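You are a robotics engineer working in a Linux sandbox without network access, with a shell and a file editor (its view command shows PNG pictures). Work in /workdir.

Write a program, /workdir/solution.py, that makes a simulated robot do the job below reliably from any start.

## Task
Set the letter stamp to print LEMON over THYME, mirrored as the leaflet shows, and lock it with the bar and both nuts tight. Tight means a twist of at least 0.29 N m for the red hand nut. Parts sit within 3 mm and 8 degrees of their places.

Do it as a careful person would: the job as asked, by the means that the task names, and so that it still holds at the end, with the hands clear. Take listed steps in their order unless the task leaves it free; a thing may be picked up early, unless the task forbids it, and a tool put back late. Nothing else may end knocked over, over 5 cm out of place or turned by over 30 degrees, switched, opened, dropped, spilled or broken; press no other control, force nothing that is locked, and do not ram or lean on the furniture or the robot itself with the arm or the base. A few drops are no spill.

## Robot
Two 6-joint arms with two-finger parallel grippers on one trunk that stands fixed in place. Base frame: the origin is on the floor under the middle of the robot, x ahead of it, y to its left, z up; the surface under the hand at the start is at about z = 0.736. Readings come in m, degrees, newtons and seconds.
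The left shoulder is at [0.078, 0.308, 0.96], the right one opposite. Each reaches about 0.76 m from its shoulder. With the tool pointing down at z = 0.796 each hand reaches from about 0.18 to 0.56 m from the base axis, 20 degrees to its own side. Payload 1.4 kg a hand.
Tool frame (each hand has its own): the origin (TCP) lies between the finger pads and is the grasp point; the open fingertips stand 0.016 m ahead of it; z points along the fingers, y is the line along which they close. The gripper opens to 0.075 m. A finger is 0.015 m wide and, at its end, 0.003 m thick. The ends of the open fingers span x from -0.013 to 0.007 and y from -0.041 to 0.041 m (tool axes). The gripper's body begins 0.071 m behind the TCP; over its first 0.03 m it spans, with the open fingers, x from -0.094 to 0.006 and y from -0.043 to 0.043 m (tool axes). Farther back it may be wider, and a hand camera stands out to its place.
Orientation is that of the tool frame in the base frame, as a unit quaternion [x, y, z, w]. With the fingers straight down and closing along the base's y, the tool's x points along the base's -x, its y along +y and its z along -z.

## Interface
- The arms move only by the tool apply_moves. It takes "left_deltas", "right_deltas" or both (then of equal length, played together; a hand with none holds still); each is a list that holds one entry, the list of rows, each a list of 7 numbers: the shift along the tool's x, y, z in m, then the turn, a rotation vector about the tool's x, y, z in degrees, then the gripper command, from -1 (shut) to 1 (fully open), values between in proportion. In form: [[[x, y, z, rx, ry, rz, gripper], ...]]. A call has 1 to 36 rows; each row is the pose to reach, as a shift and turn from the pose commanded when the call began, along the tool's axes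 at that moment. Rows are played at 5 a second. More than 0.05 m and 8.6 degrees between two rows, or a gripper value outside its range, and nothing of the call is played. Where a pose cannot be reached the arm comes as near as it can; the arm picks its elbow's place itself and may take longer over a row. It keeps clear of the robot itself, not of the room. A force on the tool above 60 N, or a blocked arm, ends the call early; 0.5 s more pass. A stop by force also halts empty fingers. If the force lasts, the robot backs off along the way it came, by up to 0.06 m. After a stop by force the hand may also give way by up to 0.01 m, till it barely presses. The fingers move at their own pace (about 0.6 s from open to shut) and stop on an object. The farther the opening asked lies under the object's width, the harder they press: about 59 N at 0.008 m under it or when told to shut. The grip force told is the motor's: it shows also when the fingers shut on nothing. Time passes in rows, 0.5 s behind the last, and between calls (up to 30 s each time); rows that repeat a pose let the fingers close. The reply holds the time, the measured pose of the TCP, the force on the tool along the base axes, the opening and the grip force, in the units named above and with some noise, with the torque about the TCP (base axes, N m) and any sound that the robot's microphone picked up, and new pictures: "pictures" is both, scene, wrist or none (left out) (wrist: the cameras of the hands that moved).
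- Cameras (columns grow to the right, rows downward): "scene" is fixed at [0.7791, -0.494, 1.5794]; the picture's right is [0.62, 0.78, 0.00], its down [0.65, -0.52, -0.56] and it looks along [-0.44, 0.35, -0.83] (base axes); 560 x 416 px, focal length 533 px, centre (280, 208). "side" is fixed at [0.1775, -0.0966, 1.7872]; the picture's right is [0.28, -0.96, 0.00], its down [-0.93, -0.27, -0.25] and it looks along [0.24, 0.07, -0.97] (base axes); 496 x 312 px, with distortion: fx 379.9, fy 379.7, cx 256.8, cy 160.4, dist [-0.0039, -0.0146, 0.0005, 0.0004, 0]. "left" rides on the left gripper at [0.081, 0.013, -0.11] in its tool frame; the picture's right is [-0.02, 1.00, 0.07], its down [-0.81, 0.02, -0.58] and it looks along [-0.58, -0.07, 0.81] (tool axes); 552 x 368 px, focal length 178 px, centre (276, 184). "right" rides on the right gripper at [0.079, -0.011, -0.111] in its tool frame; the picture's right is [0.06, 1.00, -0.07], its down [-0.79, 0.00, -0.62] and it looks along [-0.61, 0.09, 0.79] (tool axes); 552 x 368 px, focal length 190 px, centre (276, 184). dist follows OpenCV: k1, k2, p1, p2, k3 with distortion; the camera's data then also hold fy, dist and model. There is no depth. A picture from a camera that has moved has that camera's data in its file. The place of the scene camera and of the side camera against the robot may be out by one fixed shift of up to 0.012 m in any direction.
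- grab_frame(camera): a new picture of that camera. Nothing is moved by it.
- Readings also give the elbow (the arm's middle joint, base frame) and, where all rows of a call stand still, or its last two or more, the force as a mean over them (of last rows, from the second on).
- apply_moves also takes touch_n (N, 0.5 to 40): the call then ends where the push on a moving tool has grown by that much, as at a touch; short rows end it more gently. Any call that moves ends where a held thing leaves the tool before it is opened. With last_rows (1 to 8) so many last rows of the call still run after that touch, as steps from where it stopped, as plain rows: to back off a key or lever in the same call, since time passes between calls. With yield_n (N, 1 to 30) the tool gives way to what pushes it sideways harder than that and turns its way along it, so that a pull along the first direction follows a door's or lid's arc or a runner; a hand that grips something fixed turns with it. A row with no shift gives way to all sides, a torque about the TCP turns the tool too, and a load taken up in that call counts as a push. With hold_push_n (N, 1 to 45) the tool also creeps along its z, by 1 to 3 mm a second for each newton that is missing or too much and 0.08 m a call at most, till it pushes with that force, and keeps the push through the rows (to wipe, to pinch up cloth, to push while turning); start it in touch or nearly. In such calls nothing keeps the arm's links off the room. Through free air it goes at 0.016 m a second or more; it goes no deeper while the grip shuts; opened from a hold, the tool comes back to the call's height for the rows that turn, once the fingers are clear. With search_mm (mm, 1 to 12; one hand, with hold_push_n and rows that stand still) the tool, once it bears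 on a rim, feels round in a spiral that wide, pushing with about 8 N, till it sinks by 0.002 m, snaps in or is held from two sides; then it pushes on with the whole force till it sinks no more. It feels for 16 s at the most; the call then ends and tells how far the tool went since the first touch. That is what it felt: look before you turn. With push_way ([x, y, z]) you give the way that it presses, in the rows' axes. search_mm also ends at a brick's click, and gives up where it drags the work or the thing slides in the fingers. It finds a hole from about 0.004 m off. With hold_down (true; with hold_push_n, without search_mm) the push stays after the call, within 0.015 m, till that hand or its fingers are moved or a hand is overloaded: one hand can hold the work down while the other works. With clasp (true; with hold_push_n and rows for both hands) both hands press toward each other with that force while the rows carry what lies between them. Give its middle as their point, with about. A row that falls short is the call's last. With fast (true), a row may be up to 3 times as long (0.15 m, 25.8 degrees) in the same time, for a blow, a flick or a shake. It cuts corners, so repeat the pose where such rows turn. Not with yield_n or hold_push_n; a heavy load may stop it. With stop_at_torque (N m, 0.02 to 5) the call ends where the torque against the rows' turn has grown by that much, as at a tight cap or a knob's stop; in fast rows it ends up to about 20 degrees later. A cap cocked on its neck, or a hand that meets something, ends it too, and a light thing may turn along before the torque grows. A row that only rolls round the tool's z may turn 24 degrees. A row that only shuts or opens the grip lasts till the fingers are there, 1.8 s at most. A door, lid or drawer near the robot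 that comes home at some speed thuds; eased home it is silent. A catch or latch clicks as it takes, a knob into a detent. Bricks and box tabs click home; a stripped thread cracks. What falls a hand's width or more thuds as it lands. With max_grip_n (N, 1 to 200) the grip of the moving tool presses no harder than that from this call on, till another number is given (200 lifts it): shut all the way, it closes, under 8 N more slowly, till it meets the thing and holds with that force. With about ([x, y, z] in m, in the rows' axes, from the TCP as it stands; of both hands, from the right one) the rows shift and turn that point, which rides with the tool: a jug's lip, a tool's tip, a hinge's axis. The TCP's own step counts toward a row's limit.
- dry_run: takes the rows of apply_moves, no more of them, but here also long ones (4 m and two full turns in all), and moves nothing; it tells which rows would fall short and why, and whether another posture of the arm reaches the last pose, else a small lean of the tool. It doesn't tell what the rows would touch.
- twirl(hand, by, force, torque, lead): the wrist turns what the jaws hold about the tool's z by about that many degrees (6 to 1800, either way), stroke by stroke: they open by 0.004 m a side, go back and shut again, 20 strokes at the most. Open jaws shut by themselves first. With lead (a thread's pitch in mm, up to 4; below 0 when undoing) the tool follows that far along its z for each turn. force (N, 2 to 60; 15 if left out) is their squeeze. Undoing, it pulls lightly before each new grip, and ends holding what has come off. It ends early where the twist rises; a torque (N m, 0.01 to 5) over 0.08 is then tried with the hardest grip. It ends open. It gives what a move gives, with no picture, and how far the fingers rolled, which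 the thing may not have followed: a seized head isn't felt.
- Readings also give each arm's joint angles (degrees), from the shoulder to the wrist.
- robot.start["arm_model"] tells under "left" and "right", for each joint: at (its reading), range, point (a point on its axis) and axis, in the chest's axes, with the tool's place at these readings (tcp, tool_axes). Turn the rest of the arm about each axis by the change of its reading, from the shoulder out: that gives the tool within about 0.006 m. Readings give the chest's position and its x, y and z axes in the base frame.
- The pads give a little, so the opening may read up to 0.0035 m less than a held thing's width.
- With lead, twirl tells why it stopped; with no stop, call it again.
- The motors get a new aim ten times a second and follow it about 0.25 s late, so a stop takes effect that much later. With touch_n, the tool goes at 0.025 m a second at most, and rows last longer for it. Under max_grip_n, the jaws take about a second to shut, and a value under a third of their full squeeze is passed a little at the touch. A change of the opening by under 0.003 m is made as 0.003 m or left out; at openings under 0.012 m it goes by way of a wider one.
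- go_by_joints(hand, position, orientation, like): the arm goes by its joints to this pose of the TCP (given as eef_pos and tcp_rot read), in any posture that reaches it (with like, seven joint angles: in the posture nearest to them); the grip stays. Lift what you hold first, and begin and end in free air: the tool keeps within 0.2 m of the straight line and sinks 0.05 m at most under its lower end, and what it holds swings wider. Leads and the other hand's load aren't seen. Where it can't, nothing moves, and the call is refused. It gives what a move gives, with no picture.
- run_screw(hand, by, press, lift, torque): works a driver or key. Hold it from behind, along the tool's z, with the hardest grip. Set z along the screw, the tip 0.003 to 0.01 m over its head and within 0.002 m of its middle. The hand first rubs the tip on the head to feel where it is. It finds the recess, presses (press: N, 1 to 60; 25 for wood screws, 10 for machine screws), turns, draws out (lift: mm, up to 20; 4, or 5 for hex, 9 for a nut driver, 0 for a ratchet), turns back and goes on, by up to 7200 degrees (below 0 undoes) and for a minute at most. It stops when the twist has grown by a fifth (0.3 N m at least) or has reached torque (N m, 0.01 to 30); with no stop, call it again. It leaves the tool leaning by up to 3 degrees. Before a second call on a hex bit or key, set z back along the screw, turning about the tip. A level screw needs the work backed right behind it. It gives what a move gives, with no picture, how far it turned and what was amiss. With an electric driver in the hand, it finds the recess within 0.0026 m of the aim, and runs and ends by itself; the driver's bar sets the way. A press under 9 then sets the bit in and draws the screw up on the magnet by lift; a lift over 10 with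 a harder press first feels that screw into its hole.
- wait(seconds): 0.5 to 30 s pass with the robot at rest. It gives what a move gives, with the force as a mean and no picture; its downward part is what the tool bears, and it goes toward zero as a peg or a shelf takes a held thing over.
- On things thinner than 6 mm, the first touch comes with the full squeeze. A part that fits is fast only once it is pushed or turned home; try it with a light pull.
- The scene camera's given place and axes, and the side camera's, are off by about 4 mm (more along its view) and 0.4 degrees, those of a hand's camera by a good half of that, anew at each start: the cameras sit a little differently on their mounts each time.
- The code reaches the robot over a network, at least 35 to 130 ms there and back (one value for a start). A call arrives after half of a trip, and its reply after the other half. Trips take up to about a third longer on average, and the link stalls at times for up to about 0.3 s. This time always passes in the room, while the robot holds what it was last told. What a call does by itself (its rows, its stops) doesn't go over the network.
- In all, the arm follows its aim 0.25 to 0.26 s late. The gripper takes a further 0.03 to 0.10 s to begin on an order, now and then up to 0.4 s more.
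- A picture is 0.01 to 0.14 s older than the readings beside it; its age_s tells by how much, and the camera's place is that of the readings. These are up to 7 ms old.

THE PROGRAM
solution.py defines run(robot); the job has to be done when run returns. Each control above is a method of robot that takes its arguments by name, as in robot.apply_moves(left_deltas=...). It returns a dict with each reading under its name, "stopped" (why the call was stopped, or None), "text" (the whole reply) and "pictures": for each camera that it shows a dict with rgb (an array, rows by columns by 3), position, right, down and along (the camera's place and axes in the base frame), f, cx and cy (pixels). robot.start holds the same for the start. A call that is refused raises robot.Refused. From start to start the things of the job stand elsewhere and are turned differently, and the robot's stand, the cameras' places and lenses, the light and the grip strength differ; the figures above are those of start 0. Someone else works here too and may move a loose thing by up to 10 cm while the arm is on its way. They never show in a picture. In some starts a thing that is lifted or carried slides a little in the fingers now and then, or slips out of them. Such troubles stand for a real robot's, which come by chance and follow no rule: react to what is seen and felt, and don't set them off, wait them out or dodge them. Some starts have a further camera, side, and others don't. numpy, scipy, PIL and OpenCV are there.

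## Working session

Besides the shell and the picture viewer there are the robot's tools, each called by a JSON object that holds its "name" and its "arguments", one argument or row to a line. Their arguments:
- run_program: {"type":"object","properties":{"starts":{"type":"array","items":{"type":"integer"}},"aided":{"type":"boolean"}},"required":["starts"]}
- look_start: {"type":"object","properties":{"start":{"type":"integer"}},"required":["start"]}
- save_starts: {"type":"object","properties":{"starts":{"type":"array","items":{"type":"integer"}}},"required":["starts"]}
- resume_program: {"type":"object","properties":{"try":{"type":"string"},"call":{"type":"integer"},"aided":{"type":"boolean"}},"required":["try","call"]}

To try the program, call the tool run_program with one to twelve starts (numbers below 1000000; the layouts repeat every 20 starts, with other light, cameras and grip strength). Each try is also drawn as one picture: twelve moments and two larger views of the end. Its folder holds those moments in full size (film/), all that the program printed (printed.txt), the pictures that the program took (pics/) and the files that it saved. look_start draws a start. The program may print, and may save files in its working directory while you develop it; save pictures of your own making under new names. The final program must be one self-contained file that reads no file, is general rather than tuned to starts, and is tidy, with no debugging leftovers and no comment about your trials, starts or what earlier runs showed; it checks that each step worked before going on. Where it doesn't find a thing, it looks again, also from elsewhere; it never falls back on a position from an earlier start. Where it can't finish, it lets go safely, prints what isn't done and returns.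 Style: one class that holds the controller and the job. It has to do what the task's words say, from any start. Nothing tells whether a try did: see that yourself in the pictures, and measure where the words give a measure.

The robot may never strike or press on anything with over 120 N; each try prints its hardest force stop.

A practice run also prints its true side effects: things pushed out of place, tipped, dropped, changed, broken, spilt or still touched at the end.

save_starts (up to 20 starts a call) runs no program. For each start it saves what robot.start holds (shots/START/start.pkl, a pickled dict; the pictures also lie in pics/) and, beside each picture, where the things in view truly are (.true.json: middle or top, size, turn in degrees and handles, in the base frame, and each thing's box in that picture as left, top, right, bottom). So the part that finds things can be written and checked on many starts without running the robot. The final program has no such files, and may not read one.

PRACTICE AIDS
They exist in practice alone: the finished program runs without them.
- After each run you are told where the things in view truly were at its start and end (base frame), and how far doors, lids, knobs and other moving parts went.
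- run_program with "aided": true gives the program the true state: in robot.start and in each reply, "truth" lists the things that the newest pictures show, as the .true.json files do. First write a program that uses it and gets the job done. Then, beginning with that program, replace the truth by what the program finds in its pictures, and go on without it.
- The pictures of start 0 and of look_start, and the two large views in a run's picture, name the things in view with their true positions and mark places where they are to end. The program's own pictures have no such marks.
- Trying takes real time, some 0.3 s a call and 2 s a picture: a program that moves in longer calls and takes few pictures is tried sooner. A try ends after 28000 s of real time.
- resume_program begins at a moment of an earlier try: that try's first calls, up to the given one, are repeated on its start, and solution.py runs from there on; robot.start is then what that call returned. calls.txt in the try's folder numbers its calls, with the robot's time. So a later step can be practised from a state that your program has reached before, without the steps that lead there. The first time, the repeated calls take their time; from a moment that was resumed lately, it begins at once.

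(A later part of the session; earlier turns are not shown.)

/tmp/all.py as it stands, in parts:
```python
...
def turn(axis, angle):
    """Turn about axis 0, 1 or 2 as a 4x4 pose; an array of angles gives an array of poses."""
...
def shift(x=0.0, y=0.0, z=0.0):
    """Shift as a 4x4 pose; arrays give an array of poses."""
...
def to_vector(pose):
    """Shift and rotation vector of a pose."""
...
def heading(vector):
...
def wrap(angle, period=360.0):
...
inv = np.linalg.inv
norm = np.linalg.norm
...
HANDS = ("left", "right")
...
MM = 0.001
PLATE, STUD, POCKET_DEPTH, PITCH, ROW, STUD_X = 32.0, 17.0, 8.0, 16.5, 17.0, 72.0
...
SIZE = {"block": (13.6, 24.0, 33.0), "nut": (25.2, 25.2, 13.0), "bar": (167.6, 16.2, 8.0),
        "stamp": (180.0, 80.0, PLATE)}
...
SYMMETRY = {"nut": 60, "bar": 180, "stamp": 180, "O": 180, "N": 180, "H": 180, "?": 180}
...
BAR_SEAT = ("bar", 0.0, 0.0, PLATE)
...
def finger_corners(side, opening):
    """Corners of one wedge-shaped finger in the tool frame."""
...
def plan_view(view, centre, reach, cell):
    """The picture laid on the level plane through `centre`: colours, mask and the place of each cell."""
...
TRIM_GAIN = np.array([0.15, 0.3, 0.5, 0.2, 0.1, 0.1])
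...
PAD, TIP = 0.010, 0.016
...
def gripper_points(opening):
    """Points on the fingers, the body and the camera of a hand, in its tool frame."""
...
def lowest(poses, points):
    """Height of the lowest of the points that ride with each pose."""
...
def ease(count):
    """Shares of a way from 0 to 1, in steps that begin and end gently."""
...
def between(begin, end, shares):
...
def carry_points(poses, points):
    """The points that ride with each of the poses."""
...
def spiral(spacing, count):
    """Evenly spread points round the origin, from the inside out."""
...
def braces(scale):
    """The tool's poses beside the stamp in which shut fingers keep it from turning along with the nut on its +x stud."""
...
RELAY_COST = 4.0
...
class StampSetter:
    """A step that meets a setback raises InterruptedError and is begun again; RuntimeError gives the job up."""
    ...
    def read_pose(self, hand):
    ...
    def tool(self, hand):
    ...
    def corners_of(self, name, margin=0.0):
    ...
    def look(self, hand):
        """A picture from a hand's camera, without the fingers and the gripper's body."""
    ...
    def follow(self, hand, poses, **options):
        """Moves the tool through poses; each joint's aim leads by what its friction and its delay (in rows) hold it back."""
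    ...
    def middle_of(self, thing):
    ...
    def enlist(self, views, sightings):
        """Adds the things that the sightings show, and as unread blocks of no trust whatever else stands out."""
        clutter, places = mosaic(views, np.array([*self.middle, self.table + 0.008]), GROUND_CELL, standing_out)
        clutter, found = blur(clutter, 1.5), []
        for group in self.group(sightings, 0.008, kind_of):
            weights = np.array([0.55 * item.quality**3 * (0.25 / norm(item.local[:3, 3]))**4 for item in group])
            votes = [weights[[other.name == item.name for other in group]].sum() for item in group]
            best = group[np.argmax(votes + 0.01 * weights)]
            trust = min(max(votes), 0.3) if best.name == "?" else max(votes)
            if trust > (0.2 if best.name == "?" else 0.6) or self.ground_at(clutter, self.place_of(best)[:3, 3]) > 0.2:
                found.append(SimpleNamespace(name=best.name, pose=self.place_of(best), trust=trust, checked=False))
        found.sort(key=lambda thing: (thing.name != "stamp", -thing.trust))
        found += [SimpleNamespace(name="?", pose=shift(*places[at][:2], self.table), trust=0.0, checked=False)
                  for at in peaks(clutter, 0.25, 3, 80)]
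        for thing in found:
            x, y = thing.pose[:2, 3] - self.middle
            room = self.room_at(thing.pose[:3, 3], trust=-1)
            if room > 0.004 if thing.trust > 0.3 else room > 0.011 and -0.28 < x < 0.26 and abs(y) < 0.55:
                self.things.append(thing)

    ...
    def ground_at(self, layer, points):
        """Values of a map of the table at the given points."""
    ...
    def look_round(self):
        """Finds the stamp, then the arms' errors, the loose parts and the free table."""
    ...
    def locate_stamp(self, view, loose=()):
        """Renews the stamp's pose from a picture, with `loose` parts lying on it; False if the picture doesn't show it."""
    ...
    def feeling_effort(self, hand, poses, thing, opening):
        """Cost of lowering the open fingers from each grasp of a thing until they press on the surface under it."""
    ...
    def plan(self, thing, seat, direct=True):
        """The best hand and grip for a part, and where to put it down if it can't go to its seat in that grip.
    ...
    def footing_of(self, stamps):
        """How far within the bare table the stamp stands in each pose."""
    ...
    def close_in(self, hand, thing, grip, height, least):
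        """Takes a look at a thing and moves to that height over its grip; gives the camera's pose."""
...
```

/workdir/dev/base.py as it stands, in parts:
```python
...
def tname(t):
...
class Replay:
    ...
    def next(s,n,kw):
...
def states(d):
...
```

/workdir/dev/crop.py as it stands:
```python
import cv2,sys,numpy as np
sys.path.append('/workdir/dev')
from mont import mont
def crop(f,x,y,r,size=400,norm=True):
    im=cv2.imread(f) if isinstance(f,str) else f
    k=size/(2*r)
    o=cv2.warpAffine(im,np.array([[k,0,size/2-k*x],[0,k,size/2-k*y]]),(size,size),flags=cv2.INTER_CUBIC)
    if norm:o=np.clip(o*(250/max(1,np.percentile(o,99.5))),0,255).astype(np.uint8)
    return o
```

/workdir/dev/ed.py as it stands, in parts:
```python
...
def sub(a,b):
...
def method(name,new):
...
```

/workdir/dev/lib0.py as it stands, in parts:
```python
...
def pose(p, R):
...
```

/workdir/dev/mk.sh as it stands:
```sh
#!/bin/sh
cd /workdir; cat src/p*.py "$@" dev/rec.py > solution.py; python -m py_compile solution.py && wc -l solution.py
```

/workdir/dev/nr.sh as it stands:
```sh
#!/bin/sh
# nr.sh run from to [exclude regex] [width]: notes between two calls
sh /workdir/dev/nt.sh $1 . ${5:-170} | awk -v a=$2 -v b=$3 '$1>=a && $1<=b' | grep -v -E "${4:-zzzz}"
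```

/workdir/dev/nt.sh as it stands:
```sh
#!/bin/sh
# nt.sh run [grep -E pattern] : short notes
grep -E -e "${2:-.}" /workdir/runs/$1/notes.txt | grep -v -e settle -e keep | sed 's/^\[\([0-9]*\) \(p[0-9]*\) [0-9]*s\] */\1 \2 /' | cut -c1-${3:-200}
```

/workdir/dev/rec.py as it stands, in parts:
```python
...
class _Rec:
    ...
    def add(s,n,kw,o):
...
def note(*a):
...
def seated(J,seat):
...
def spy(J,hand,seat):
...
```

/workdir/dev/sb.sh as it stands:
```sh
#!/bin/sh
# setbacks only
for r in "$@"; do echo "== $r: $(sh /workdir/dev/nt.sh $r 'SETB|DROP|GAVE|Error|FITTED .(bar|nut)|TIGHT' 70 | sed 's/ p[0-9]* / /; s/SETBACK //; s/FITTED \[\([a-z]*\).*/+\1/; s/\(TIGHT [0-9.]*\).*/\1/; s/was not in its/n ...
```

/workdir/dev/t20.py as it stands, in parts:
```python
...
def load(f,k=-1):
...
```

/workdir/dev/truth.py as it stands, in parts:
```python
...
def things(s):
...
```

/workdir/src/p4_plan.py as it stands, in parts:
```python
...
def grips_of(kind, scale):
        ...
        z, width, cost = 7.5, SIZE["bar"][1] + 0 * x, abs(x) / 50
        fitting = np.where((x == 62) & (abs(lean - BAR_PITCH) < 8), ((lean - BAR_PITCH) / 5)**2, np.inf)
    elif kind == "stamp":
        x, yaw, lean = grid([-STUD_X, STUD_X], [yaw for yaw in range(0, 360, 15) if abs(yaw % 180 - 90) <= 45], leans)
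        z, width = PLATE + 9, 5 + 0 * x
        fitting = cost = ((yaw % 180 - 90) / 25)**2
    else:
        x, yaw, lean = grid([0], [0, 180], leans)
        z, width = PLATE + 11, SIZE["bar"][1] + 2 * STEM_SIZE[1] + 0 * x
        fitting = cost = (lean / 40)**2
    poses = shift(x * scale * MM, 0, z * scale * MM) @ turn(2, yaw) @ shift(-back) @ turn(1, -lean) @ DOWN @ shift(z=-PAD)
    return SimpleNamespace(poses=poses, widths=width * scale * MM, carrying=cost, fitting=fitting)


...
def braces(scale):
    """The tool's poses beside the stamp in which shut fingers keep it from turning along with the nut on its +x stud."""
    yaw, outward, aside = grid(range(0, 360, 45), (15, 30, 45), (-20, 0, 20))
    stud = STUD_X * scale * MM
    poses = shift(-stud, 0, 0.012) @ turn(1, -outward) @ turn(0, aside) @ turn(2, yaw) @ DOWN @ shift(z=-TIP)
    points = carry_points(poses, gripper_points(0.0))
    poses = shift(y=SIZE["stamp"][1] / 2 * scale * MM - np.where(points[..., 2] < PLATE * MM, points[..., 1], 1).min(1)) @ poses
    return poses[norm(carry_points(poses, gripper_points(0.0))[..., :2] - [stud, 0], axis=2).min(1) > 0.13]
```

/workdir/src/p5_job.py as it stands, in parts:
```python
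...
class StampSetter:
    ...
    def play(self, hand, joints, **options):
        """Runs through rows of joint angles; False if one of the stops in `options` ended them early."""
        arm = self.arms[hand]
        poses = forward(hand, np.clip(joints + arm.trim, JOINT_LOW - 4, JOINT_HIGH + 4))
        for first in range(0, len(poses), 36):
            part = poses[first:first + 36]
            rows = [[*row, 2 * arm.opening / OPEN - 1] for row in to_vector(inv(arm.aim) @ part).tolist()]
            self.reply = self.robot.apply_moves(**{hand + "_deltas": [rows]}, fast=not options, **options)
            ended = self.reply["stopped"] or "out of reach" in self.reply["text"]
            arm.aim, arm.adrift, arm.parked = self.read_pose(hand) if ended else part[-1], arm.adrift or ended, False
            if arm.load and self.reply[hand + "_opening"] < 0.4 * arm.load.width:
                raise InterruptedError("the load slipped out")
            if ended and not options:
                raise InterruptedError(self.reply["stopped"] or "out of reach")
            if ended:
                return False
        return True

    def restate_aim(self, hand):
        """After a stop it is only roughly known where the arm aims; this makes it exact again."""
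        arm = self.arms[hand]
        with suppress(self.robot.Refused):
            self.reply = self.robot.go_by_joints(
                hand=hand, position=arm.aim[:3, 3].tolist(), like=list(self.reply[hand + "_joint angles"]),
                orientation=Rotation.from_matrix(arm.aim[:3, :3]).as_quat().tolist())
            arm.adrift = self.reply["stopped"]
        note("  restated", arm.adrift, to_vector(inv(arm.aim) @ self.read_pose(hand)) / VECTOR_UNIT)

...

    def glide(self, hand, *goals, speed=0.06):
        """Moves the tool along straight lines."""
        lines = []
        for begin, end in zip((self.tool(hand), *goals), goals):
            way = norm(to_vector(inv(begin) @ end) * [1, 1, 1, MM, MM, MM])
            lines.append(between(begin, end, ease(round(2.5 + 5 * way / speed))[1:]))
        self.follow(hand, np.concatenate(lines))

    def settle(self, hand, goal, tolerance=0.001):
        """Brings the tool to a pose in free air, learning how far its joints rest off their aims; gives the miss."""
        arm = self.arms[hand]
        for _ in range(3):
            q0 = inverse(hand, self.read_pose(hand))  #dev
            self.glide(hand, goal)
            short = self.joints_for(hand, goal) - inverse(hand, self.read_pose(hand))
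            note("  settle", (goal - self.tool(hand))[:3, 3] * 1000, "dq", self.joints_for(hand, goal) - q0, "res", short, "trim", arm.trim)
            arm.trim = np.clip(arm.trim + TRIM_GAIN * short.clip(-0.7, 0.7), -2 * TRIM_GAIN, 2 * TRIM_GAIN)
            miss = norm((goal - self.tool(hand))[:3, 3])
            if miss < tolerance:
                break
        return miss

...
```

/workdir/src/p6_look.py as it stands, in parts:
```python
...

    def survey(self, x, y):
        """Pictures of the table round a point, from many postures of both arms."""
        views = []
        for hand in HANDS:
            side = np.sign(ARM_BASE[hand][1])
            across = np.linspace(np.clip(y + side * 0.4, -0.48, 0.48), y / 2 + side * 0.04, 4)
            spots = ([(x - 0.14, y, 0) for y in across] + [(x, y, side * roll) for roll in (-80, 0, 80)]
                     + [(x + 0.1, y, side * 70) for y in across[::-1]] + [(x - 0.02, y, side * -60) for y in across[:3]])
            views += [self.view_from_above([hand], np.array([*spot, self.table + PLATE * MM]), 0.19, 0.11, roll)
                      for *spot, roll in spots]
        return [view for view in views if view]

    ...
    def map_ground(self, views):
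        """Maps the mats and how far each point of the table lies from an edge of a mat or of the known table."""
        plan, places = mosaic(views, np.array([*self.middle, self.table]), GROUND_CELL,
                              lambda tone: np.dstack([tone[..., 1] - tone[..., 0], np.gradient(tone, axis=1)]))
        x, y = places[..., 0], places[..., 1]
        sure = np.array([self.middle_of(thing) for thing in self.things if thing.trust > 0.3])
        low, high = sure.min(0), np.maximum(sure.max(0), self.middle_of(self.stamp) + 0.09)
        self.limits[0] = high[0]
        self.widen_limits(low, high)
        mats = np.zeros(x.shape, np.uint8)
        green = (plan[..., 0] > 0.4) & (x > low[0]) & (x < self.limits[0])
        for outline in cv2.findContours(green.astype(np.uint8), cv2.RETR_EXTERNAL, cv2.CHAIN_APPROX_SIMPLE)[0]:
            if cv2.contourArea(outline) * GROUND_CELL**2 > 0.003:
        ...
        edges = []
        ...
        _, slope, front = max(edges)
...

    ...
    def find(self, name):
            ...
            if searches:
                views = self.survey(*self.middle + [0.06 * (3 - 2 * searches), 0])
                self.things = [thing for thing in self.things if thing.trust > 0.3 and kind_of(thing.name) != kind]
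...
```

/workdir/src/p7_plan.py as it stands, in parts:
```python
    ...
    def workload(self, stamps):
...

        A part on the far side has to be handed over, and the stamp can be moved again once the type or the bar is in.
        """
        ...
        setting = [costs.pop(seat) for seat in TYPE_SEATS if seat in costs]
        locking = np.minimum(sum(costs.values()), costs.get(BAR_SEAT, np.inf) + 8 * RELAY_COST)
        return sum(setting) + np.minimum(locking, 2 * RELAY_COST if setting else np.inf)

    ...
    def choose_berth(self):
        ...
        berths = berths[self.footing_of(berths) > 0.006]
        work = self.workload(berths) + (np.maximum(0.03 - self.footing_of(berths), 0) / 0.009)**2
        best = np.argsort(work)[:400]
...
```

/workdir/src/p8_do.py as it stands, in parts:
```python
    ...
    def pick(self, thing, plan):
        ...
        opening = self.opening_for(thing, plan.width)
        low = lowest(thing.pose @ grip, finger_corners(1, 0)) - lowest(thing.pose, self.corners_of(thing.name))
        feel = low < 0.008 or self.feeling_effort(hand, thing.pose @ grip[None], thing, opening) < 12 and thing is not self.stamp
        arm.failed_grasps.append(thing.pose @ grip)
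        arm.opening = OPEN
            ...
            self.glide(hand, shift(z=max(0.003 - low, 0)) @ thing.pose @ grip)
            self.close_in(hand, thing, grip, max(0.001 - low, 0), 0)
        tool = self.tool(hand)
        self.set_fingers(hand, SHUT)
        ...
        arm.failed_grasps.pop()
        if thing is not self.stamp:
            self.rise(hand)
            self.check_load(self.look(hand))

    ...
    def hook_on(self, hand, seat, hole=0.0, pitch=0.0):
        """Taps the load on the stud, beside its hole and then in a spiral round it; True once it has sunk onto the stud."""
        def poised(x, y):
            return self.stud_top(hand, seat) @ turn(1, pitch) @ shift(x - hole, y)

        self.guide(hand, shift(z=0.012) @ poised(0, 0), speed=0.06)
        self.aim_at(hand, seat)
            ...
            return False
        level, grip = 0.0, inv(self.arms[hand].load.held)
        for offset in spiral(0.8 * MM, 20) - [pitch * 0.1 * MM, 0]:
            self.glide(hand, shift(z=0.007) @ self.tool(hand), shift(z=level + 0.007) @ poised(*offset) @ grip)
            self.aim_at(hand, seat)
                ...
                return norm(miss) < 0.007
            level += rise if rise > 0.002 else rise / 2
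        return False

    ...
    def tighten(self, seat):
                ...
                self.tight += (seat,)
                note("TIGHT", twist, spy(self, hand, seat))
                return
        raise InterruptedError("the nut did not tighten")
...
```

```bash
cd /workdir && grep -n "def mosaic" -A22 src/p3_vision.py; grep -n "def standing_out" -A8 src/p3_vision.py; grep -n "def make_view" -A22 src/p3_vision.py; cat > dev/t72.py <<'E'
exec(open('/workdir/dev/base.py').read())
seen={}
for d in sorted(glob.glob('/workdir/runs/0[34]*')):
    try: L=pickle.load(open(d+'/log.pkl','rb'))
    except Exception: continue
    if L[0][2]['t']>1: continue
    s=int(d.split('start')[1]);T={}
    for l in L[:66]:
        for t in l[2].get('truth') or []: T[t['name'],tuple(t['centre'])]=t
    if not T: continue
    st=[t for t in T.values() if tname(t)=='stamp'][0]['centre'];P=np.array([t['centre'] for t in T.values() if tname(t)!='mat'])
    seen[s]=f"{s}: st {st[0]:.2f},{st[1]:.2f} y {P[:,1].min():.2f}..{P[:,1].max():.2f}"
print(' | '.join(seen[s] for s in sorted(seen,key=lambda s:s%20)))
E
python dev/t72.py
```

```text
364:def mosaic(views, centre, cell, measure):
365-    """Median over the views of a measure that is taken on the logarithm of their plan views, and the cells' places."""
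366-    plans = []
367-    for view in views:
368-        light, clear, places = plan_view(view, centre, 0.5, cell)
369-        ahead, values = apply(inv(view.pose), places), np.atleast_3d(measure(np.log(light)))
370-        clear = (cv2.erode(clear.astype(np.uint8), disc(2)) > 0) & (norm(ahead, axis=2) < 0.48) & (ahead[..., 2] > 0.05)
371-        plans.append(np.ma.masked_array(values, np.broadcast_to(~clear[..., None], values.shape)))
372-    return np.ma.median(np.ma.stack(plans), 0).filled(0).squeeze(), places
373-
374-
375-def standing_out(tone):
376-    """How much each cell differs from its surroundings; straight edges don't count."""
377-    levels = (255 + 40 * tone).clip(0, 255).astype(np.uint8)
378-    return blur(cv2.absdiff(levels, cv2.medianBlur(levels, 15)).max(2) / 40, 1.0).clip(0, 1)
379-
380-
381-def shows_part(view, name, pose, scale):
382-    """Whether a nut lies a little above that pose, or a block there reads as this letter, the right way up."""
383-    def likeness(letter, yaw):
384-        sketch = plan_sketch(shape_of(letter, 1.0), turn(2, yaw), top, (inv(pose) @ view.pose)[:3, 3] / scale, 7, MM)
385-        return cv2.matchTemplate(np.sqrt(light.mean(2)), np.sqrt(sketch[:, 1:-1].mean(2)), cv2.TM_CCOEFF_NORMED).max()
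386-
375:def standing_out(tone):
376-    """How much each cell differs from its surroundings; straight edges don't count."""
377-    levels = (255 + 40 * tone).clip(0, 255).astype(np.uint8)
378-    return blur(cv2.absdiff(levels, cv2.medianBlur(levels, 15)).max(2) / 40, 1.0).clip(0, 1)
379-
380-
381-def shows_part(view, name, pose, scale):
382-    """Whether a nut lies a little above that pose, or a block there reads as this letter, the right way up."""
383-    def likeness(letter, yaw):
55:def make_view(picture, pose):
56-    """A picture in linear light, with its lens, its pose and the mask of what is not hidden."""
57-    lens = np.array([[picture["f"], 0, picture["cx"] - 0.5], [0, picture["f"], picture["cy"] - 0.5], [0, 0, 1]])
58-    light = blur(LINEAR_LIGHT[np.asarray(picture["rgb"])], 0.7)
59-    return SimpleNamespace(light=light, lens=lens, pose=pose, clear=np.ones(light.shape[:2], np.uint8))
60-
61-
62-def altered(record, **changes):
63-    return SimpleNamespace(**{**vars(record), **changes})
64-
65-
66-def shrink(view, factor):
67-    if factor == 1:
68-        return view
69-    light = blur(view.light, 0.75 * factor)[::factor, ::factor]
70-    clear = cv2.erode(view.clear, disc(factor))[::factor, ::factor]
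71-    return SimpleNamespace(light=light, clear=clear, pose=view.pose, lens=view.lens / [[factor], [factor], [1]])
72-
73-
74-def project(lens, points):
75-    """Pixels of points that are given in the camera's frame."""
76-    return (points / np.maximum(points[..., 2:], 0.005))[..., :2] * lens[0, 0] + lens[:2, 2]
77-
0: st 0.45,-0.17 y -0.43..0.34 | 100: st 0.45,-0.17 y -0.43..0.34 | 1: st 0.51,-0.13 y -0.48..0.21 | 101: st 0.51,-0.13 y -0.48..0.21 | 2: st 0.58,0.15 y -0.30..0.50 | 102: st 0.58,0.15 y -0.30..0.50 | 3: st 0.53,-0.19 y -0.43..0.18 | 103: st 0.53,-0.19 y -0.43..0.18 | 4: st 0.50,-0.18 y -0.44..0.30 | 104: st 0.50,-0.18 y -0.44..0.30 | 5: st 0.41,-0.19 y -0.52..0.20 | 105: st 0.41,-0.19 y -0.52..0.20 | 6: st 0.55,-0.03 y -0.48..0.34 | 106: st 0.55,-0.03 y -0.48..0.34 | 7: st 0.52,-0.10 y -0.33..0.31 | 107: st 0.52,-0.10 y -0.33..0.31 | 8: st 0.50,-0.09 y -0.42..0.25 | 9: st 0.55,0.04 y -0.33..0.39 | 109: st 0.55,0.04 y -0.33..0.39 | 10: st 0.46,-0.11 y -0.39..0.24 | 11: st 0.46,-0.19 y -0.55..0.18 | 111: st 0.46,-0.19 y -0.55..0.18 | 211: st 0.46,-0.19 y -0.55..0.18 | 12: st 0.52,0.03 y -0.29..0.41 | 13: st 0.52,0.06 y -0.15..0.40 | 113: st 0.52,0.06 y -0.15..0.40 | 14: st 0.55,-0.13 y -0.35..0.26 | 114: st 0.55,-0.13 y -0.35..0.26 | 214: st 0.55,-0.13 y -0.35..0.26 | 15: st 0.49,-0.04 y -0.39..0.29 | 16: st 0.46,-0.08 y -0.52..0.23 | 116: st 0.46,-0.08 y -0.52..0.23 | 216: st 0.46,-0.08 y -0.52..0.23 | 17: st 0.65,-0.19 y -0.45..0.08 | 117: st 0.65,-0.19 y -0.45..0.08 | 217: st 0.65,-0.19 y -0.45..0.08 | 18: st 0.50,-0.05 y -0.33..0.34 | 118: st 0.50,-0.05 y -0.33..0.34 | 19: st 0.42,-0.04 y -0.41..0.39 | 119: st 0.42,-0.04 y -0.41..0.39
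```

```bash
cd /workdir && cat > /tmp/e3.py <<'E'
exec(open('/workdir/dev/ed.py').read())
sub("light, clear, places = plan_view(view, centre, 0.5, cell)","light, clear, places = plan_view(view, centre, 0.6, cell)")
sub("abs(y) < 0.55:","abs(y) < 0.58:")
E
python /tmp/e3.py; cat > dev/t73.py <<'E'
# offline look_round from the recorded survey pictures (no replay of the moves)
exec(open('/workdir/dev/base.py').read())
QUIET=True
_mosaic=mosaic
def mosaic(views,centre,cell,measure):
    global PLAN
    PLAN=_mosaic(views,centre,cell,measure);return PLAN
def offline(d):
    R=Replay(d);J=StampSetter(R);L=R.log;end=[c for c,s in states(d) if s['ground'] is not None][0]
    K=[k for k,l in enumerate(L[:end+1]) if l[2]['pictures']];st=[t for t in L[0][2]['truth'] if tname(t)=='stamp'][0]
    def survey(x,y):
        V=[]
        for p,k in enumerate(K):
            if k>7 and L[k][1].get('camera') in HANDS and L[k-1][0]!='grab_frame':
                R.k=k;R.np=p-1;J.reply=L[k-1][2];V.append(J.look(L[k][1]['camera']))
        return V
    J.survey=survey;J.park=lambda h:0;J.spot_stamp=lambda:shift(0.005,-0.005,0)@shift(*st['centre'][:2],0.736)@turn(2,st['yaw']+3)
    J.look_round();return J,L[:end+1]
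for d in sys.argv[1:]:
    t0=time.process_time();J,L=offline(d);T={}
    for l in L:
        for t in l[2].get('truth') or []: T[t['name'],tuple(t['centre'])]=t
    M=[t for t in T.values() if tname(t)=='mat'];T=[t for t in T.values() if tname(t)!='mat'];s=[t for t in T if tname(t)=='stamp'][0];off=J.middle_of(J.stamp)-s['centre'];o=[];seen=set()
    for th in J.things[1:]:
        c=J.middle_of(th)-off;t=min(T,key=lambda t:norm(c[:2]-t['centre'][:2]));near=norm(c[:2]-t['centre'][:2])<.02
        good=near and (tname(t)==th.name and abs(wrap(heading(th.pose[:,0])-t['yaw'],SYMMETRY.get(th.name,360)))<15)
        if near: seen.add(id(t))
        if (near or th.trust) and not good: o.append(f"{th.name}:{th.trust:.1f}"+(f'({tname(t)})' if near else '(F)'))
    g=PLAN[0][...,0];ring=norm(PLAN[1][...,:2]-J.middle,axis=2)
    print(d[-3:],len(J.things),*o,'MISSED',[tname(t) for t in T if id(t) not in seen and t is not s],'mats',[(round(float(J.ground_at(ndimage.median_filter(g,9),np.array(t['centre']))),2),int(J.ground_at(J.ground.mats,np.array(t['centre'])))) for t in M],'table %.2f'%np.median(g[(ring>0.1)&(ring<0.16)]),round(time.process_time()-t0),flush=True)
E
R=$(ls runs | grep -E '^04[23]'); python dev/t73.py $(echo "$R" | head -10) > /tmp/a.out 2>&1 & python dev/t73.py $(echo "$R" | tail -10) > /tmp/b.out 2>&1; wait; cat /tmp/a.out /tmp/b.out
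```

```text
Still running in the background as job /tmp/bash_jobs.1000/03a2b5096504 (pid 14075).
```

```bash
cd /workdir && cat > /tmp/e4.py <<'E'
exec(open('/workdir/dev/ed.py').read())
sub('''            arm.aim, arm.adrift, arm.parked = self.read_pose(hand) if ended else part[-1], arm.adrift or ended, False
''','''            arm.aim, arm.parked = part[-1], False
            for halted in HANDS if ended else ():
                self.arms[halted].aim, self.arms[halted].adrift = self.read_pose(halted), True
''')
sub('"""After a stop it is only roughly known where the arm aims; this makes it exact again."""','"""After a stop it is only roughly known where the arms aim; this makes it exact again."""')
method('glide','''
    def glide(self, hand, *goals, speed=0.06):
        """Moves the tool along straight lines; a long way down goes slowly and ends where the tool meets something."""
        guard = {"touch_n": 30} if (self.tool(hand) - goals[-1])[2, 3] > 0.028 else {}
        lines = []
        for begin, end in zip((self.tool(hand), *goals), goals):
            way = norm(to_vector(inv(begin) @ end) * [1, 1, 1, MM, MM, MM])
            lines.append(between(begin, end, ease(round(2.5 + 5 * way / (0.024 if guard else speed)))[1:]))
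        if not self.follow(hand, np.concatenate(lines), **guard):
            raise InterruptedError("the hand met something")
''')
sub('''            arm.trim = np.clip(arm.trim + TRIM_GAIN * short.clip(-0.7, 0.7), -2 * TRIM_GAIN, 2 * TRIM_GAIN)
            miss = norm((goal - self.tool(hand))[:3, 3])
''','''            miss = norm((goal - self.tool(hand))[:3, 3])
            if miss < 0.007:
                arm.trim = np.clip(arm.trim + TRIM_GAIN * short.clip(-0.7, 0.7), -3 * TRIM_GAIN, 3 * TRIM_GAIN)
''')
sub('''        """Taps the load on the stud, beside its hole and then in a spiral round it; True once it has sunk onto the stud."""
''','''        """Taps the load on the stud, beside its hole and then in a spiral round it; True once it has sunk onto the stud.

        Where a tap ends higher than those before, they had sunk unnoticed, and the spiral begins anew.
        """
''')
sub('''        level, grip = 0.0, inv(self.arms[hand].load.held)
        for offset in spiral(0.8 * MM, 20) - [pitch * 0.1 * MM, 0]:
''','''        level, misses, grip = 0.0, 0, inv(self.arms[hand].load.held)
        for _ in range(20):
            offset = spiral(0.8 * MM, 20)[misses] - [pitch * 0.1 * MM, 0]
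''')
sub("            level += rise if rise > 0.002 else rise / 2\n","            level, misses = (level + rise, 0) if rise > 0.002 else (level + rise / 2, misses + 1)\n")
sub('''                note("TIGHT", twist, spy(self, hand, seat))
''','''                self.locate_stamp(self.look(hand))
                note("TIGHT", twist, seated(self, seat))
''')
sub('''    poses = shift(y=SIZE["stamp"][1] / 2 * scale * MM - np.where(points[..., 2] < PLATE * MM, points[..., 1], 1).min(1)) @ poses
    return poses[norm(carry_points(poses, gripper_points(0.0))[..., :2] - [stud, 0], axis=2).min(1) > 0.13]''','''    bulge = -np.where(points[..., 2] < PLATE * MM, points[..., 1], 1).min(1)
    poses = (shift(y=SIZE["stamp"][1] / 2 * scale * MM + bulge) @ poses)[bulge < 0.025]
    return poses[norm(carry_points(poses, gripper_points(0.0))[..., :2] - [stud, 0], axis=2).min(1) > 0.13]''')
sub('''        low = lowest(thing.pose @ grip, finger_corners(1, 0)) - lowest(thing.pose, self.corners_of(thing.name))
        feel = low < 0.008 or self.feeling_effort(hand, thing.pose @ grip[None], thing, opening) < 12 and thing is not self.stamp
''','''        surface = lowest(thing.pose, self.corners_of(thing.name)) + (thing is self.stamp) * PLATE * self.scale * MM
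        low = lowest(thing.pose @ grip, finger_corners(1, 0)) - surface
        feel = low < 0.008 or self.feeling_effort(hand, thing.pose @ grip[None], thing, opening) < 12
''')
sub('''            self.close_in(hand, thing, grip, max(0.001 - low, 0), 0)
''','''            if thing is not self.stamp:
                self.close_in(hand, thing, grip, max(0.001 - low, 0), 0)
''')
sub('z, width = PLATE + 11, SIZE["bar"][1]','z, width = PLATE + 9, SIZE["bar"][1]')
sub("costs.get(BAR_SEAT, np.inf) + 8 * RELAY_COST","next(iter(costs.values())) + 5 * RELAY_COST")
sub("and the stamp can be moved again once the type or the bar is in.","and the stamp can be moved again once the type, the bar or a nut is in.")
sub("(np.maximum(0.03 - self.footing_of(berths), 0) / 0.009)**2","(np.maximum(0.03 - self.footing_of(berths), 0) / (0.018 if sliding else 0.009))**2")
E
python /tmp/e4.py; sleep 60; cat /tmp/a.out /tmp/b.out
```

```text
105 41 bar:0.5(F) nut:0.0(F) MISSED [] mats [(0.65, 1), (0.84, 1), (-0.1, 0)] table -0.01 79
109 45 MISSED [] mats [(0.77, 1), (0.59, 1), (-0.1, 0)] table 0.01 83
111 35 MISSED [] mats [(0.68, 1), (0.54, 1), (-0.17, 0)] table -0.06 85
114 44 ?:0.3(L) bar:0.2(F) ?:0.1(F) nut:0.0(F) nut:0.0(F) nut:0.0(F) MISSED [] mats [(0.59, 1), (0.77, 1), (-0.1, 0)] table -0.09 78
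116 44 ?:0.2(F) ?:0.1(F) MISSED [] mats [(0.55, 1), (0.42, 1), (-0.26, 0)] table -0.17 80
117 43 ?:0.3(F) ?:0.1(F) ?:0.0(E) ?:0.0(H) MISSED [] mats [(0.68, 1), (0.71, 1), (-0.03, 0)] table -0.07 84
118 33 bar:0.2(F) bar:0.0(F) MISSED [] mats [(0.35, 0), (0.47, 1), (-0.23, 0)] table -0.30 74
119 36 MISSED [] mats [(0.63, 1), (0.62, 1), (-0.05, 0)] table -0.04 78
102 49 ?:0.3(F) bar:0.1(F) L:0.0(F) L:0.0(F) MISSED [] mats [(0.46, 1), (0.44, 1), (-0.28, 0)] table -0.12 84
103 32 A:0.0(F) MISSED [] mats [(0.65, 1), (0.71, 1), (-0.12, 0)] table -0.14 86
104 36 MISSED [] mats [(0.58, 1), (0.74, 1), (-0.02, 0)] table -0.00 89
106 42 MISSED [] mats [(0.64, 1), (0.61, 1), (-0.19, 0)] table -0.17 85
107 44 bar:0.1(F) nut:0.0(F) L:0.0(F) L:0.0(F) MISSED [] mats [(0.83, 1), (0.57, 1), (-0.1, 0)] table -0.14 80
113 43 ?:0.2(F) ?:0.0(F) MISSED [] mats [(0.59, 1), (0.57, 1), (-0.16, 0)] table -0.08 77
211 38 ?:0.3(F) ?:0.2(F) ?:0.0(F) MISSED [] mats [(0.49, 1), (0.4, 1), (-0.31, 0)] table -0.15 80
214 44 ?:0.3(F) ?:0.3(L) bar:0.2(F) ?:0.1(O) ?:0.0(E) nut:0.0(F) ?:0.0(E) MISSED [] mats [(0.57, 1), (0.34, 0), (-0.27, 0)] table -0.22 73
```

```bash
cd /workdir && cat > /tmp/e5.py <<'E'
exec(open('/workdir/dev/ed.py').read())
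sub('''        green = (plan[..., 0] > 0.4) & (x > low[0]) & (x < self.limits[0])
''','''        band = (x > low[0]) & (x < self.limits[0])
        green = band & (plan[..., 0] > np.percentile(plan[band & (y > low[1]) & (y < high[1]), 0], 30) + 0.33)
''')
E
python /tmp/e5.py; sleep 100; tail -n 2 /tmp/a.out /tmp/b.out
```

```text
==> /tmp/a.out <==
119 36 MISSED [] mats [(0.63, 1), (0.62, 1), (-0.05, 0)] table -0.04 78
100 45 A:0.1(F) T:0.1(F) ?:0.0(F) MISSED [] mats [(0.51, 1), (0.36, 0), (-0.26, 0)] table -0.19 77

==> /tmp/b.out <==
214 44 ?:0.3(F) ?:0.3(L) bar:0.2(F) ?:0.1(O) ?:0.0(E) nut:0.0(F) ?:0.0(E) MISSED [] mats [(0.57, 1), (0.34, 0), (-0.27, 0)] table -0.22 73
216 45 ?:0.3(F) ?:0.1(F) bar:0.1(F) bar:0.1(F) MISSED [] mats [(0.3, 0), (0.54, 1), (-0.3, 0)] table -0.19 75
```

```bash
cd /workdir && cat > /tmp/e6.py <<'E'
exec(open('/workdir/dev/ed.py').read())
sub("    def survey(self, x, y):","    def survey(self, x, y, span=0.4):")
sub("np.clip(y + side * 0.4, -0.48, 0.48)","np.clip(y + side * span, -span - 0.08, span + 0.08)")
sub("views = self.survey(*self.middle + [0.06 * (3 - 2 * searches), 0])","views = self.survey(*self.middle + [0.06 * (3 - 2 * searches), 0], 0.5)")
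E
python /tmp/e6.py; sh dev/mk.sh; python - <<'E'
exec(open('/workdir/dev/base.py').read())
for s in (0.94,1.05):
    B=braces(s);print(len(B),((B@shift(z=TIP))[:,1,3]*1000).round(0))
E
tail -n 1 /tmp/a.out /tmp/b.out; cat dev/su.sh
```

```text
2190 solution.py
15 [40. 44. 44. 43. 46. 58. 43. 47. 44. 50. 54. 49. 50. 54. 47.]
25 [45. 48. 51. 48. 48. 49. 48. 50. 63. 48. 51. 48. 51. 48. 54. 45. 58. 53. 61. 53. 54. 54. 58. 51. 60.]
==> /tmp/a.out <==
101 37 MISSED [] mats [(0.4, 0), (0.38, 0), (-0.25, 0)] table -0.25 79

==> /tmp/b.out <==
217 43 M:0.2(H) ?:0.0(E) MISSED [] mats [(0.28, 0), (0.45, 1), (-0.3, 0)] table -0.33 82
#!/bin/sh
# su.sh run... : compact summary
for r in "$@"; do echo "== $r"; sh /workdir/dev/nt.sh $r "SETB|FITTED|TIGHT|berth|plan|DROP|GAVE|Error" 150 | grep -v -E "FITTED.*[ -]0\.[0-9]\] yaw -?([0-3]|17[789]|180) tilt [01]$" | grep -v -E "plan .* cost [0-2](\.[0-9]*)? .*direct" | sed 's/ slack 0//; s/ cost / /; s/ tilt \([0-9]*\)\.[0-9]*/ t\1/' | cut -c1-125; done
```

{"name": "run_program", "arguments": {
  "starts": [217,106],
  "aided": true
}}

```text
start 217: the program ran to its end; ended at 1916 s after 1140 calls; force stops 0; side effects: none; picture: runs/044_start217/film.png
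truly, at the start (base frame, m): letter stamp block middle [0.647, -0.188, 0.775], turned -64.0 degrees; letter l block middle [0.528, -0.13, 0.767], turned -138.0 degrees; letter e block middle [0.435, -0.451, 0.767], turned 17.0 degrees; letter m block middle [0.455, -0.14, 0.767], turned -65.0 degrees; letter o block middle [0.554, -0.165, 0.767], turned -152.0 degrees; letter n block middle [0.524, -0.279, 0.767], turned 160.0 degrees; letter t block middle [0.472, 0.04, 0.767], turned -39.0 degrees; letter h block middle [0.57, 0.057, 0.771], turned 44.0 degrees; letter y block middle [0.556, -0.33, 0.767], turned -69.0 degrees; letter m block middle [0.476, -0.101, 0.767], turned -131.0 degrees; letter e block middle [0.49, -0.03, 0.767], turned -145.0 degrees; brass lock bar middle [0.503, -0.248, 0.754], turned -91.0 degrees; red hand nut middle [0.744, -0.217, 0.756], turned 73.0 degrees; red hand nut middle [0.47, -0.397, 0.756], turned -107.0 degrees; letter a block middle [0.598, 0.027, 0.771], turned -91.0 degrees; short type mat middle [0.627, -0.439, 0.752], turned -92.0 degrees
truly, at the end (base frame, m): letter stamp block middle [0.464, -0.015, 0.775], turned -91.0 degrees; letter l block middle [0.447, 0.019, 0.791], turned 89.0 degrees; letter e block middle [0.481, -0.05, 0.791], turned 89.0 degrees; letter m block middle [0.481, -0.033, 0.791], turned 89.0 degrees; letter o block middle [0.447, -0.032, 0.791], turned -91.0 degrees; letter n block middle [0.446, -0.049, 0.791], turned -91.0 degrees; letter t block middle [0.482, 0.018, 0.791], turned 89.0 degrees; letter h block middle [0.482, 0.002, 0.791], turned 89.0 degrees; letter y block middle [0.482, -0.015, 0.791], turned 88.0 degrees; letter m block middle [0.447, -0.015, 0.791],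 turned 89.0 degrees; letter e block middle [0.447, 0.003, 0.791], turned 89.0 degrees; brass lock bar middle [0.464, -0.015, 0.787], turned 89.0 degrees; red hand nut middle [0.802, -0.215, 0.756], turned -105.0 degrees; red hand nut middle [0.47, -0.397, 0.756], turned -107.0 degrees; short type mat middle [0.627, -0.439, 0.752], turned -92.0 degrees
Not done, as the nut is out of reach: nut, nut

start 106: the program ran to its end; ended at 2005 s after 1300 calls; force stops 0; side effects: none; picture: runs/044_start106/film.png
truly, at the start (base frame, m): letter stamp block middle [0.546, -0.028, 0.764], turned -172.0 degrees; letter l block middle [0.702, -0.281, 0.756], turned 93.0 degrees; letter e block middle [0.461, 0.337, 0.756], turned 179.0 degrees; letter m block middle [0.489, -0.119, 0.756], turned 120.0 degrees; letter o block middle [0.625, 0.183, 0.756], turned 4.0 degrees; letter n block middle [0.507, -0.477, 0.756], turned -146.0 degrees; letter t block middle [0.672, 0.09, 0.756], turned -4.0 degrees; letter h block middle [0.353, 0.039, 0.756], turned 23.0 degrees; letter y block middle [0.432, -0.195, 0.756], turned -65.0 degrees; letter m block middle [0.353, 0.106, 0.756], turned -10.0 degrees; letter e block middle [0.691, 0.229, 0.756], turned 29.0 degrees; brass lock bar middle [0.404, -0.059, 0.743], turned -89.0 degrees; red hand nut middle [0.385, -0.216, 0.745], turned -38.0 degrees; red hand nut middle [0.381, -0.336, 0.745], turned 74.0 degrees; letter a block middle [0.489, 0.142, 0.76], turned -90.0 degrees; long type mat middle [0.522, 0.17, 0.741], turned -85.0 degrees
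truly, at the end (base frame, m): letter stamp block middle [0.408, -0.032, 0.764], turned 111.0 degrees; letter l block middle [0.437, -0.058, 0.781], turned -69.0 degrees; letter e block middle [0.379, -0.007, 0.781], turned -69.0 degrees; letter m block middle [0.424, -0.026, 0.781], turned -69.0 degrees; letter o block middle [0.418, -0.01, 0.781], turned -68.0 degrees; letter n block middle [0.412, 0.007, 0.781], turned -69.0 degrees; letter t block middle [0.403, -0.071, 0.781], turned -69.0 degrees; letter h block middle [0.397, -0.055, 0.781], turned 111.0 degrees; letter y block middle [0.392, -0.039, 0.781], turned -69.0 degrees; letter m block middle [0.385, -0.023, 0.781], turned -69.0 degrees; letter e block middle [0.431, -0.042, 0.781], turned -69.0 degrees; brass lock bar middle [0.526, -0.076, 0.743], turned 105.0 degrees; red hand nut middle [0.385, -0.216, 0.745], turned -38.0 degrees; red hand nut middle [0.381, -0.336, 0.745], turned 74.0 degrees; letter a block middle [0.489, 0.142, 0.76], turned -90.0 degrees; short type mat middle [0.566, -0.303, 0.741], turned -85.0 degrees
Not done, as there were too many setbacks: bar, nut, nut
```

```bash
cd /workdir && sh dev/sb.sh 044_start217 044_start106; sh dev/nt.sh 044_start217 'rake|berth' 130 | tail -12; python dev/tr.py 044_start217 nut 0 400 | grep -o '^[0-9]* nut\[[678][^ ]*' | awk '{if ($2!=l) print; l=$2}' | tr '\n' ' '; sh dev/su.sh 044_start106 | tail -22
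```

```text
== 044_start217: 183 the stamp not in place;966 +bar;1131 the grip missed;1137 GAVE UP the nut is out of reach;
== 044_start106: 812 the bar did not go down;843 the stamp not in place;876 the stamp not in place;909 the stamp not in place;941 the stamp not in place;971 the stamp not in place;1003 the stamp not in place;1034 the stamp not in place;1067 the stamp not in place;1098 the stamp not in place;1132 the stamp not in place;1163 the stamp not in place;1194 the stamp not in place;1222 the stamp not in place;1253 the stamp not in place;1287 the stamp not in place;1287 GAVE UP there were too many setbacks;
203 p69 berth 10.22 work [14.2] [0.54 -0.21] 89.65 from [0.54 -0.21] 89.65 None 0 [Y]
889 p289 berth 16.12 work [20.1] [0.51 -0.23] 82.04 from [0.51 -0.23] 82.04 None 0 []
914 p295 berth 16.12 work [20.1] [0.51 -0.23] 82.04 from [0.51 -0.23] 82.04 None 0 []
967 p307 berth 9.03 work [3.8] [0.46 -0.02] 90 from [0.52 -0.24] 82.72 right 6 []
987 p311 berth 7.36 work [3.8] [0.46 -0.02] 90 from [0.47 -0.03] 88.65 right 6 []
1005 p315 berth 7.35 work [3.8] [0.46 -0.02] 90 from [0.47 -0.03] 88.91 right 6 []
1024 p319 berth 7.36 work [3.8] [0.46 -0.02] 90 from [0.47 -0.03] 88.88 right 6 []
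1042 p323 berth 7.33 work [3.8] [0.46 -0.02] 90 from [0.47 -0.02] 88.96 right 6 []
1060 p327 berth 7.34 work [3.8] [0.46 -0.02] 90 from [0.47 -0.02] 89.19 right 6 []
1078 p331 berth 7.34 work [3.8] [0.46 -0.02] 90 from [0.47 -0.02] 89.42 right 6 []
1096 p335 berth 7.36 work [3.6] [0.46 -0.01] 90 from [0.47 -0.02] 89.21 right 7 []
1137 p345 rake nut right inf 45 -100 8.11 [-0.07 -0.01 0]
0 nut[744,-217,756] 344 nut[802,-215,756] 1079 p277 berth 2 work [6] [0.4 -0.03] -69.08 from [0.4 -0.03] -69.08 None 0 []
1079 p277 plan bar right 4.95 take 1.3 grip 59 t13 direct
1098 p283 SETBACK the stamp was not in its place
1111 p285 berth 1.84 work [5.8] [0.4 -0.03] -69.02 from [0.4 -0.03] -69.02 None 0 []
1111 p285 plan bar right 4.78 take 1.3 grip 59 t14 direct
1132 p291 SETBACK the stamp was not in its place
1144 p293 berth 1.92 work [5.9] [0.4 -0.03] -69.04 from [0.4 -0.03] -69.04 None 0 []
1144 p293 plan bar right 4.86 take 1.3 grip 59 t13 direct
1163 p299 SETBACK the stamp was not in its place
1175 p301 berth 1.78 work [5.8] [0.4 -0.03] -69.02 from [0.4 -0.03] -69.02 None 0 []
1175 p301 plan bar right 4.72 take 1.3 grip 59 t13 direct
1194 p307 SETBACK the stamp was not in its place
1204 p309 berth 1.79 work [5.8] [0.4 -0.03] -69 from [0.4 -0.03] -69 None 0 []
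1204 p309 plan bar right 4.74 take 1.31 grip 59 t14 direct
1222 p315 SETBACK the stamp was not in its place
1233 p317 berth 2 work [6] [0.4 -0.03] -69.09 from [0.4 -0.03] -69.09 None 0 []
1233 p317 plan bar right 4.96 take 1.31 grip 59 t14 direct
1253 p323 SETBACK the stamp was not in its place
1265 p325 berth 1.8 work [5.8] [0.4 -0.03] -69.05 from [0.4 -0.03] -69.05 None 0 []
1265 p325 plan bar right 4.74 take 1.3 grip 59 t14 direct
1287 p331 SETBACK the stamp was not in its place
1287 p331 GAVE UP there were too many setbacks
```

```bash
cd /workdir && sh dev/nr.sh 044_start106 785 880 'touch|confirm|near|at \(' 150 | head -50; sh dev/nr.sh 044_start217 1110 1137 'zzz' 150;
```

```text
788 p203 tap [-0.61 2.5] -1.41 [1.3 2.9 30.5] true [25.5, -3.4, 28.4] yaw 179 tilt 13[(111.0, 0)][]
790 p204 stamp [0.08] 0.53 [-0.65 1.4 3.2 -1.1 0.17 0.69]
795 p205 tap [-3.8 -1.4] -1.6 [-2.3 -0.67 30.5] true [26.3, -6.9, 28.4] yaw 179 tilt 13[(111.0, 0)][]
797 p206 stamp [0.05] 0.54 [-1.9 1.5 2.8 -1 0.47 2]
802 p207 tap [1.4 -0.62] -1.51 [3.8 0.14 28.7] true [33.9, -6.6, 27.4] yaw 178 tilt 13[(111.0, 0)][]
804 p208 stamp [0.11] 0.52 [0.9 1.2 -0.34 -0.91 0.63 1.2]
809 p209 tap [-3.1 2.4] -1.92 [-3.3 2.5 29.3] true [32.4, -4.9, 28.4] yaw 178 tilt 13[(111.0, 0)][]
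810 p210 stamp [0.11] 0.53 [-0.08 1.6 -1.8 -1 -0.18 0.52]
810 p210 miss [0.59 6.6]
812 p211 lower 5.28 [-2.2 1.3 23.6 0.24 10.6 -0.25] [-4.4 -3.7 6.9] true [36.1, -6.4, 26.4] yaw 178 tilt 12[(111.0, 0)][]
812 p211 SETBACK the bar did not go down
815 p212 load 0.96 [2.8 -0.35 -0.48 0.05 0.29 0.85] 0 0.98
824 p213 plan bar right cost 1.82 take 1.3 grip 59 slack 0 tilt 14.06 direct
836 p216 grip 16.4 16.97 52.1 [1.3 0 0.73]
838 p217 load 0.97 [-0.7 0.86 0.15 0.1 0.13 -0.07] 0 0.99
840 p218 load 0.93 [-0.28 0.51 0.11 -0.01 0.15 -0.25] 0 0.97
840 p218 stamp [0.07] 0.54 [-1.8 2.6 2.5 -0.74 0.02 0.7]
843 p219 stamp [0.2 0.75] 0.67 [-38.6 -0.66 1.6 0.3 0.49 1.1]
843 p219 SETBACK the stamp was not in its place
845 p220 load 0.97 [0.04 -0.53 -0.03 0.04 0.16 0.27] 0 0.99
856 p221 berth 1.73 work [5.7] [0.4 -0.03] -69.08 from [0.4 -0.03] -69.08 None 0 []
856 p221 plan bar right cost 4.68 take 1.3 grip 59 slack 0 tilt 13.85 direct
869 p224 grip 16.4 16.97 52.4 [-0.41 0 1.2]
871 p225 load 0.96 [-0.04 0.86 0.01 0.06 0.16 -0.09] 0 0.99
873 p226 load 0.93 [-0.33 0.5 0.32 0.07 0.24 -0.32] 0 0.96
873 p226 stamp [0.16] 0.55 [0.29 3.2 3.9 -1 0.56 3.3]
876 p227 stamp [0.57 0.57] 0.71 [0.6 -0.91 1.6 0.37 0.28 0.09]
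876 p227 SETBACK the stamp was not in its place
878 p228 load 0.96 [-0.08 -0.45 -0.01 0.08 0.16 0.27] 0 0.99
1114 p339 stamp [0.5 0.5 0.5] 1 [-1.2 -1.7 2.9 -0.09 -0.29 -0.31]
1116 p340 near nut 0.02 [[nut 0.8]]
1116 p340 at (4,1,-1;0)
1116 p340 plan nut right cost 23.65 take 16.32 grip 37 slack 20 tilt 48.99 [0.46 0.15]
1118 p341 confirm nut [0.81 0.83] 0.92 0.98 1 [-0.72 -2.1 -0.44 -0.01 -0 0.01]
1120 p342 confirm nut [0.34 0.79] 0.88 0.88 1 [-3.5 1.3 1.3 0.01 -0.01 0.02]
1123 p342 touch 2.27 pressed 7.27 [-13.2 -2.5 9.6]
1125 p343 confirm nut [0 0.81] 0.9 0.95 1 [2.4 -0.45 -1 0.01 -0.02 0.03]
1129 p343 grip 0 25.97 43.2 [2 0 0.74]
1131 p343 SETBACK the grip missed
1134 p344 near nut 0.02 []
1134 p344 near nut 0.14 [[nut 0.8]]
1134 p344 at (3,3,-1;1)
1137 p345 near nut 0.02 [[nut 0.8]]
1137 p345 at (7,2,-0;-0)
1137 p345 rake nut right inf 45 -100 8.11 [-0.07 -0.01 0]
1137 p345 GAVE UP the nut is out of reach
```

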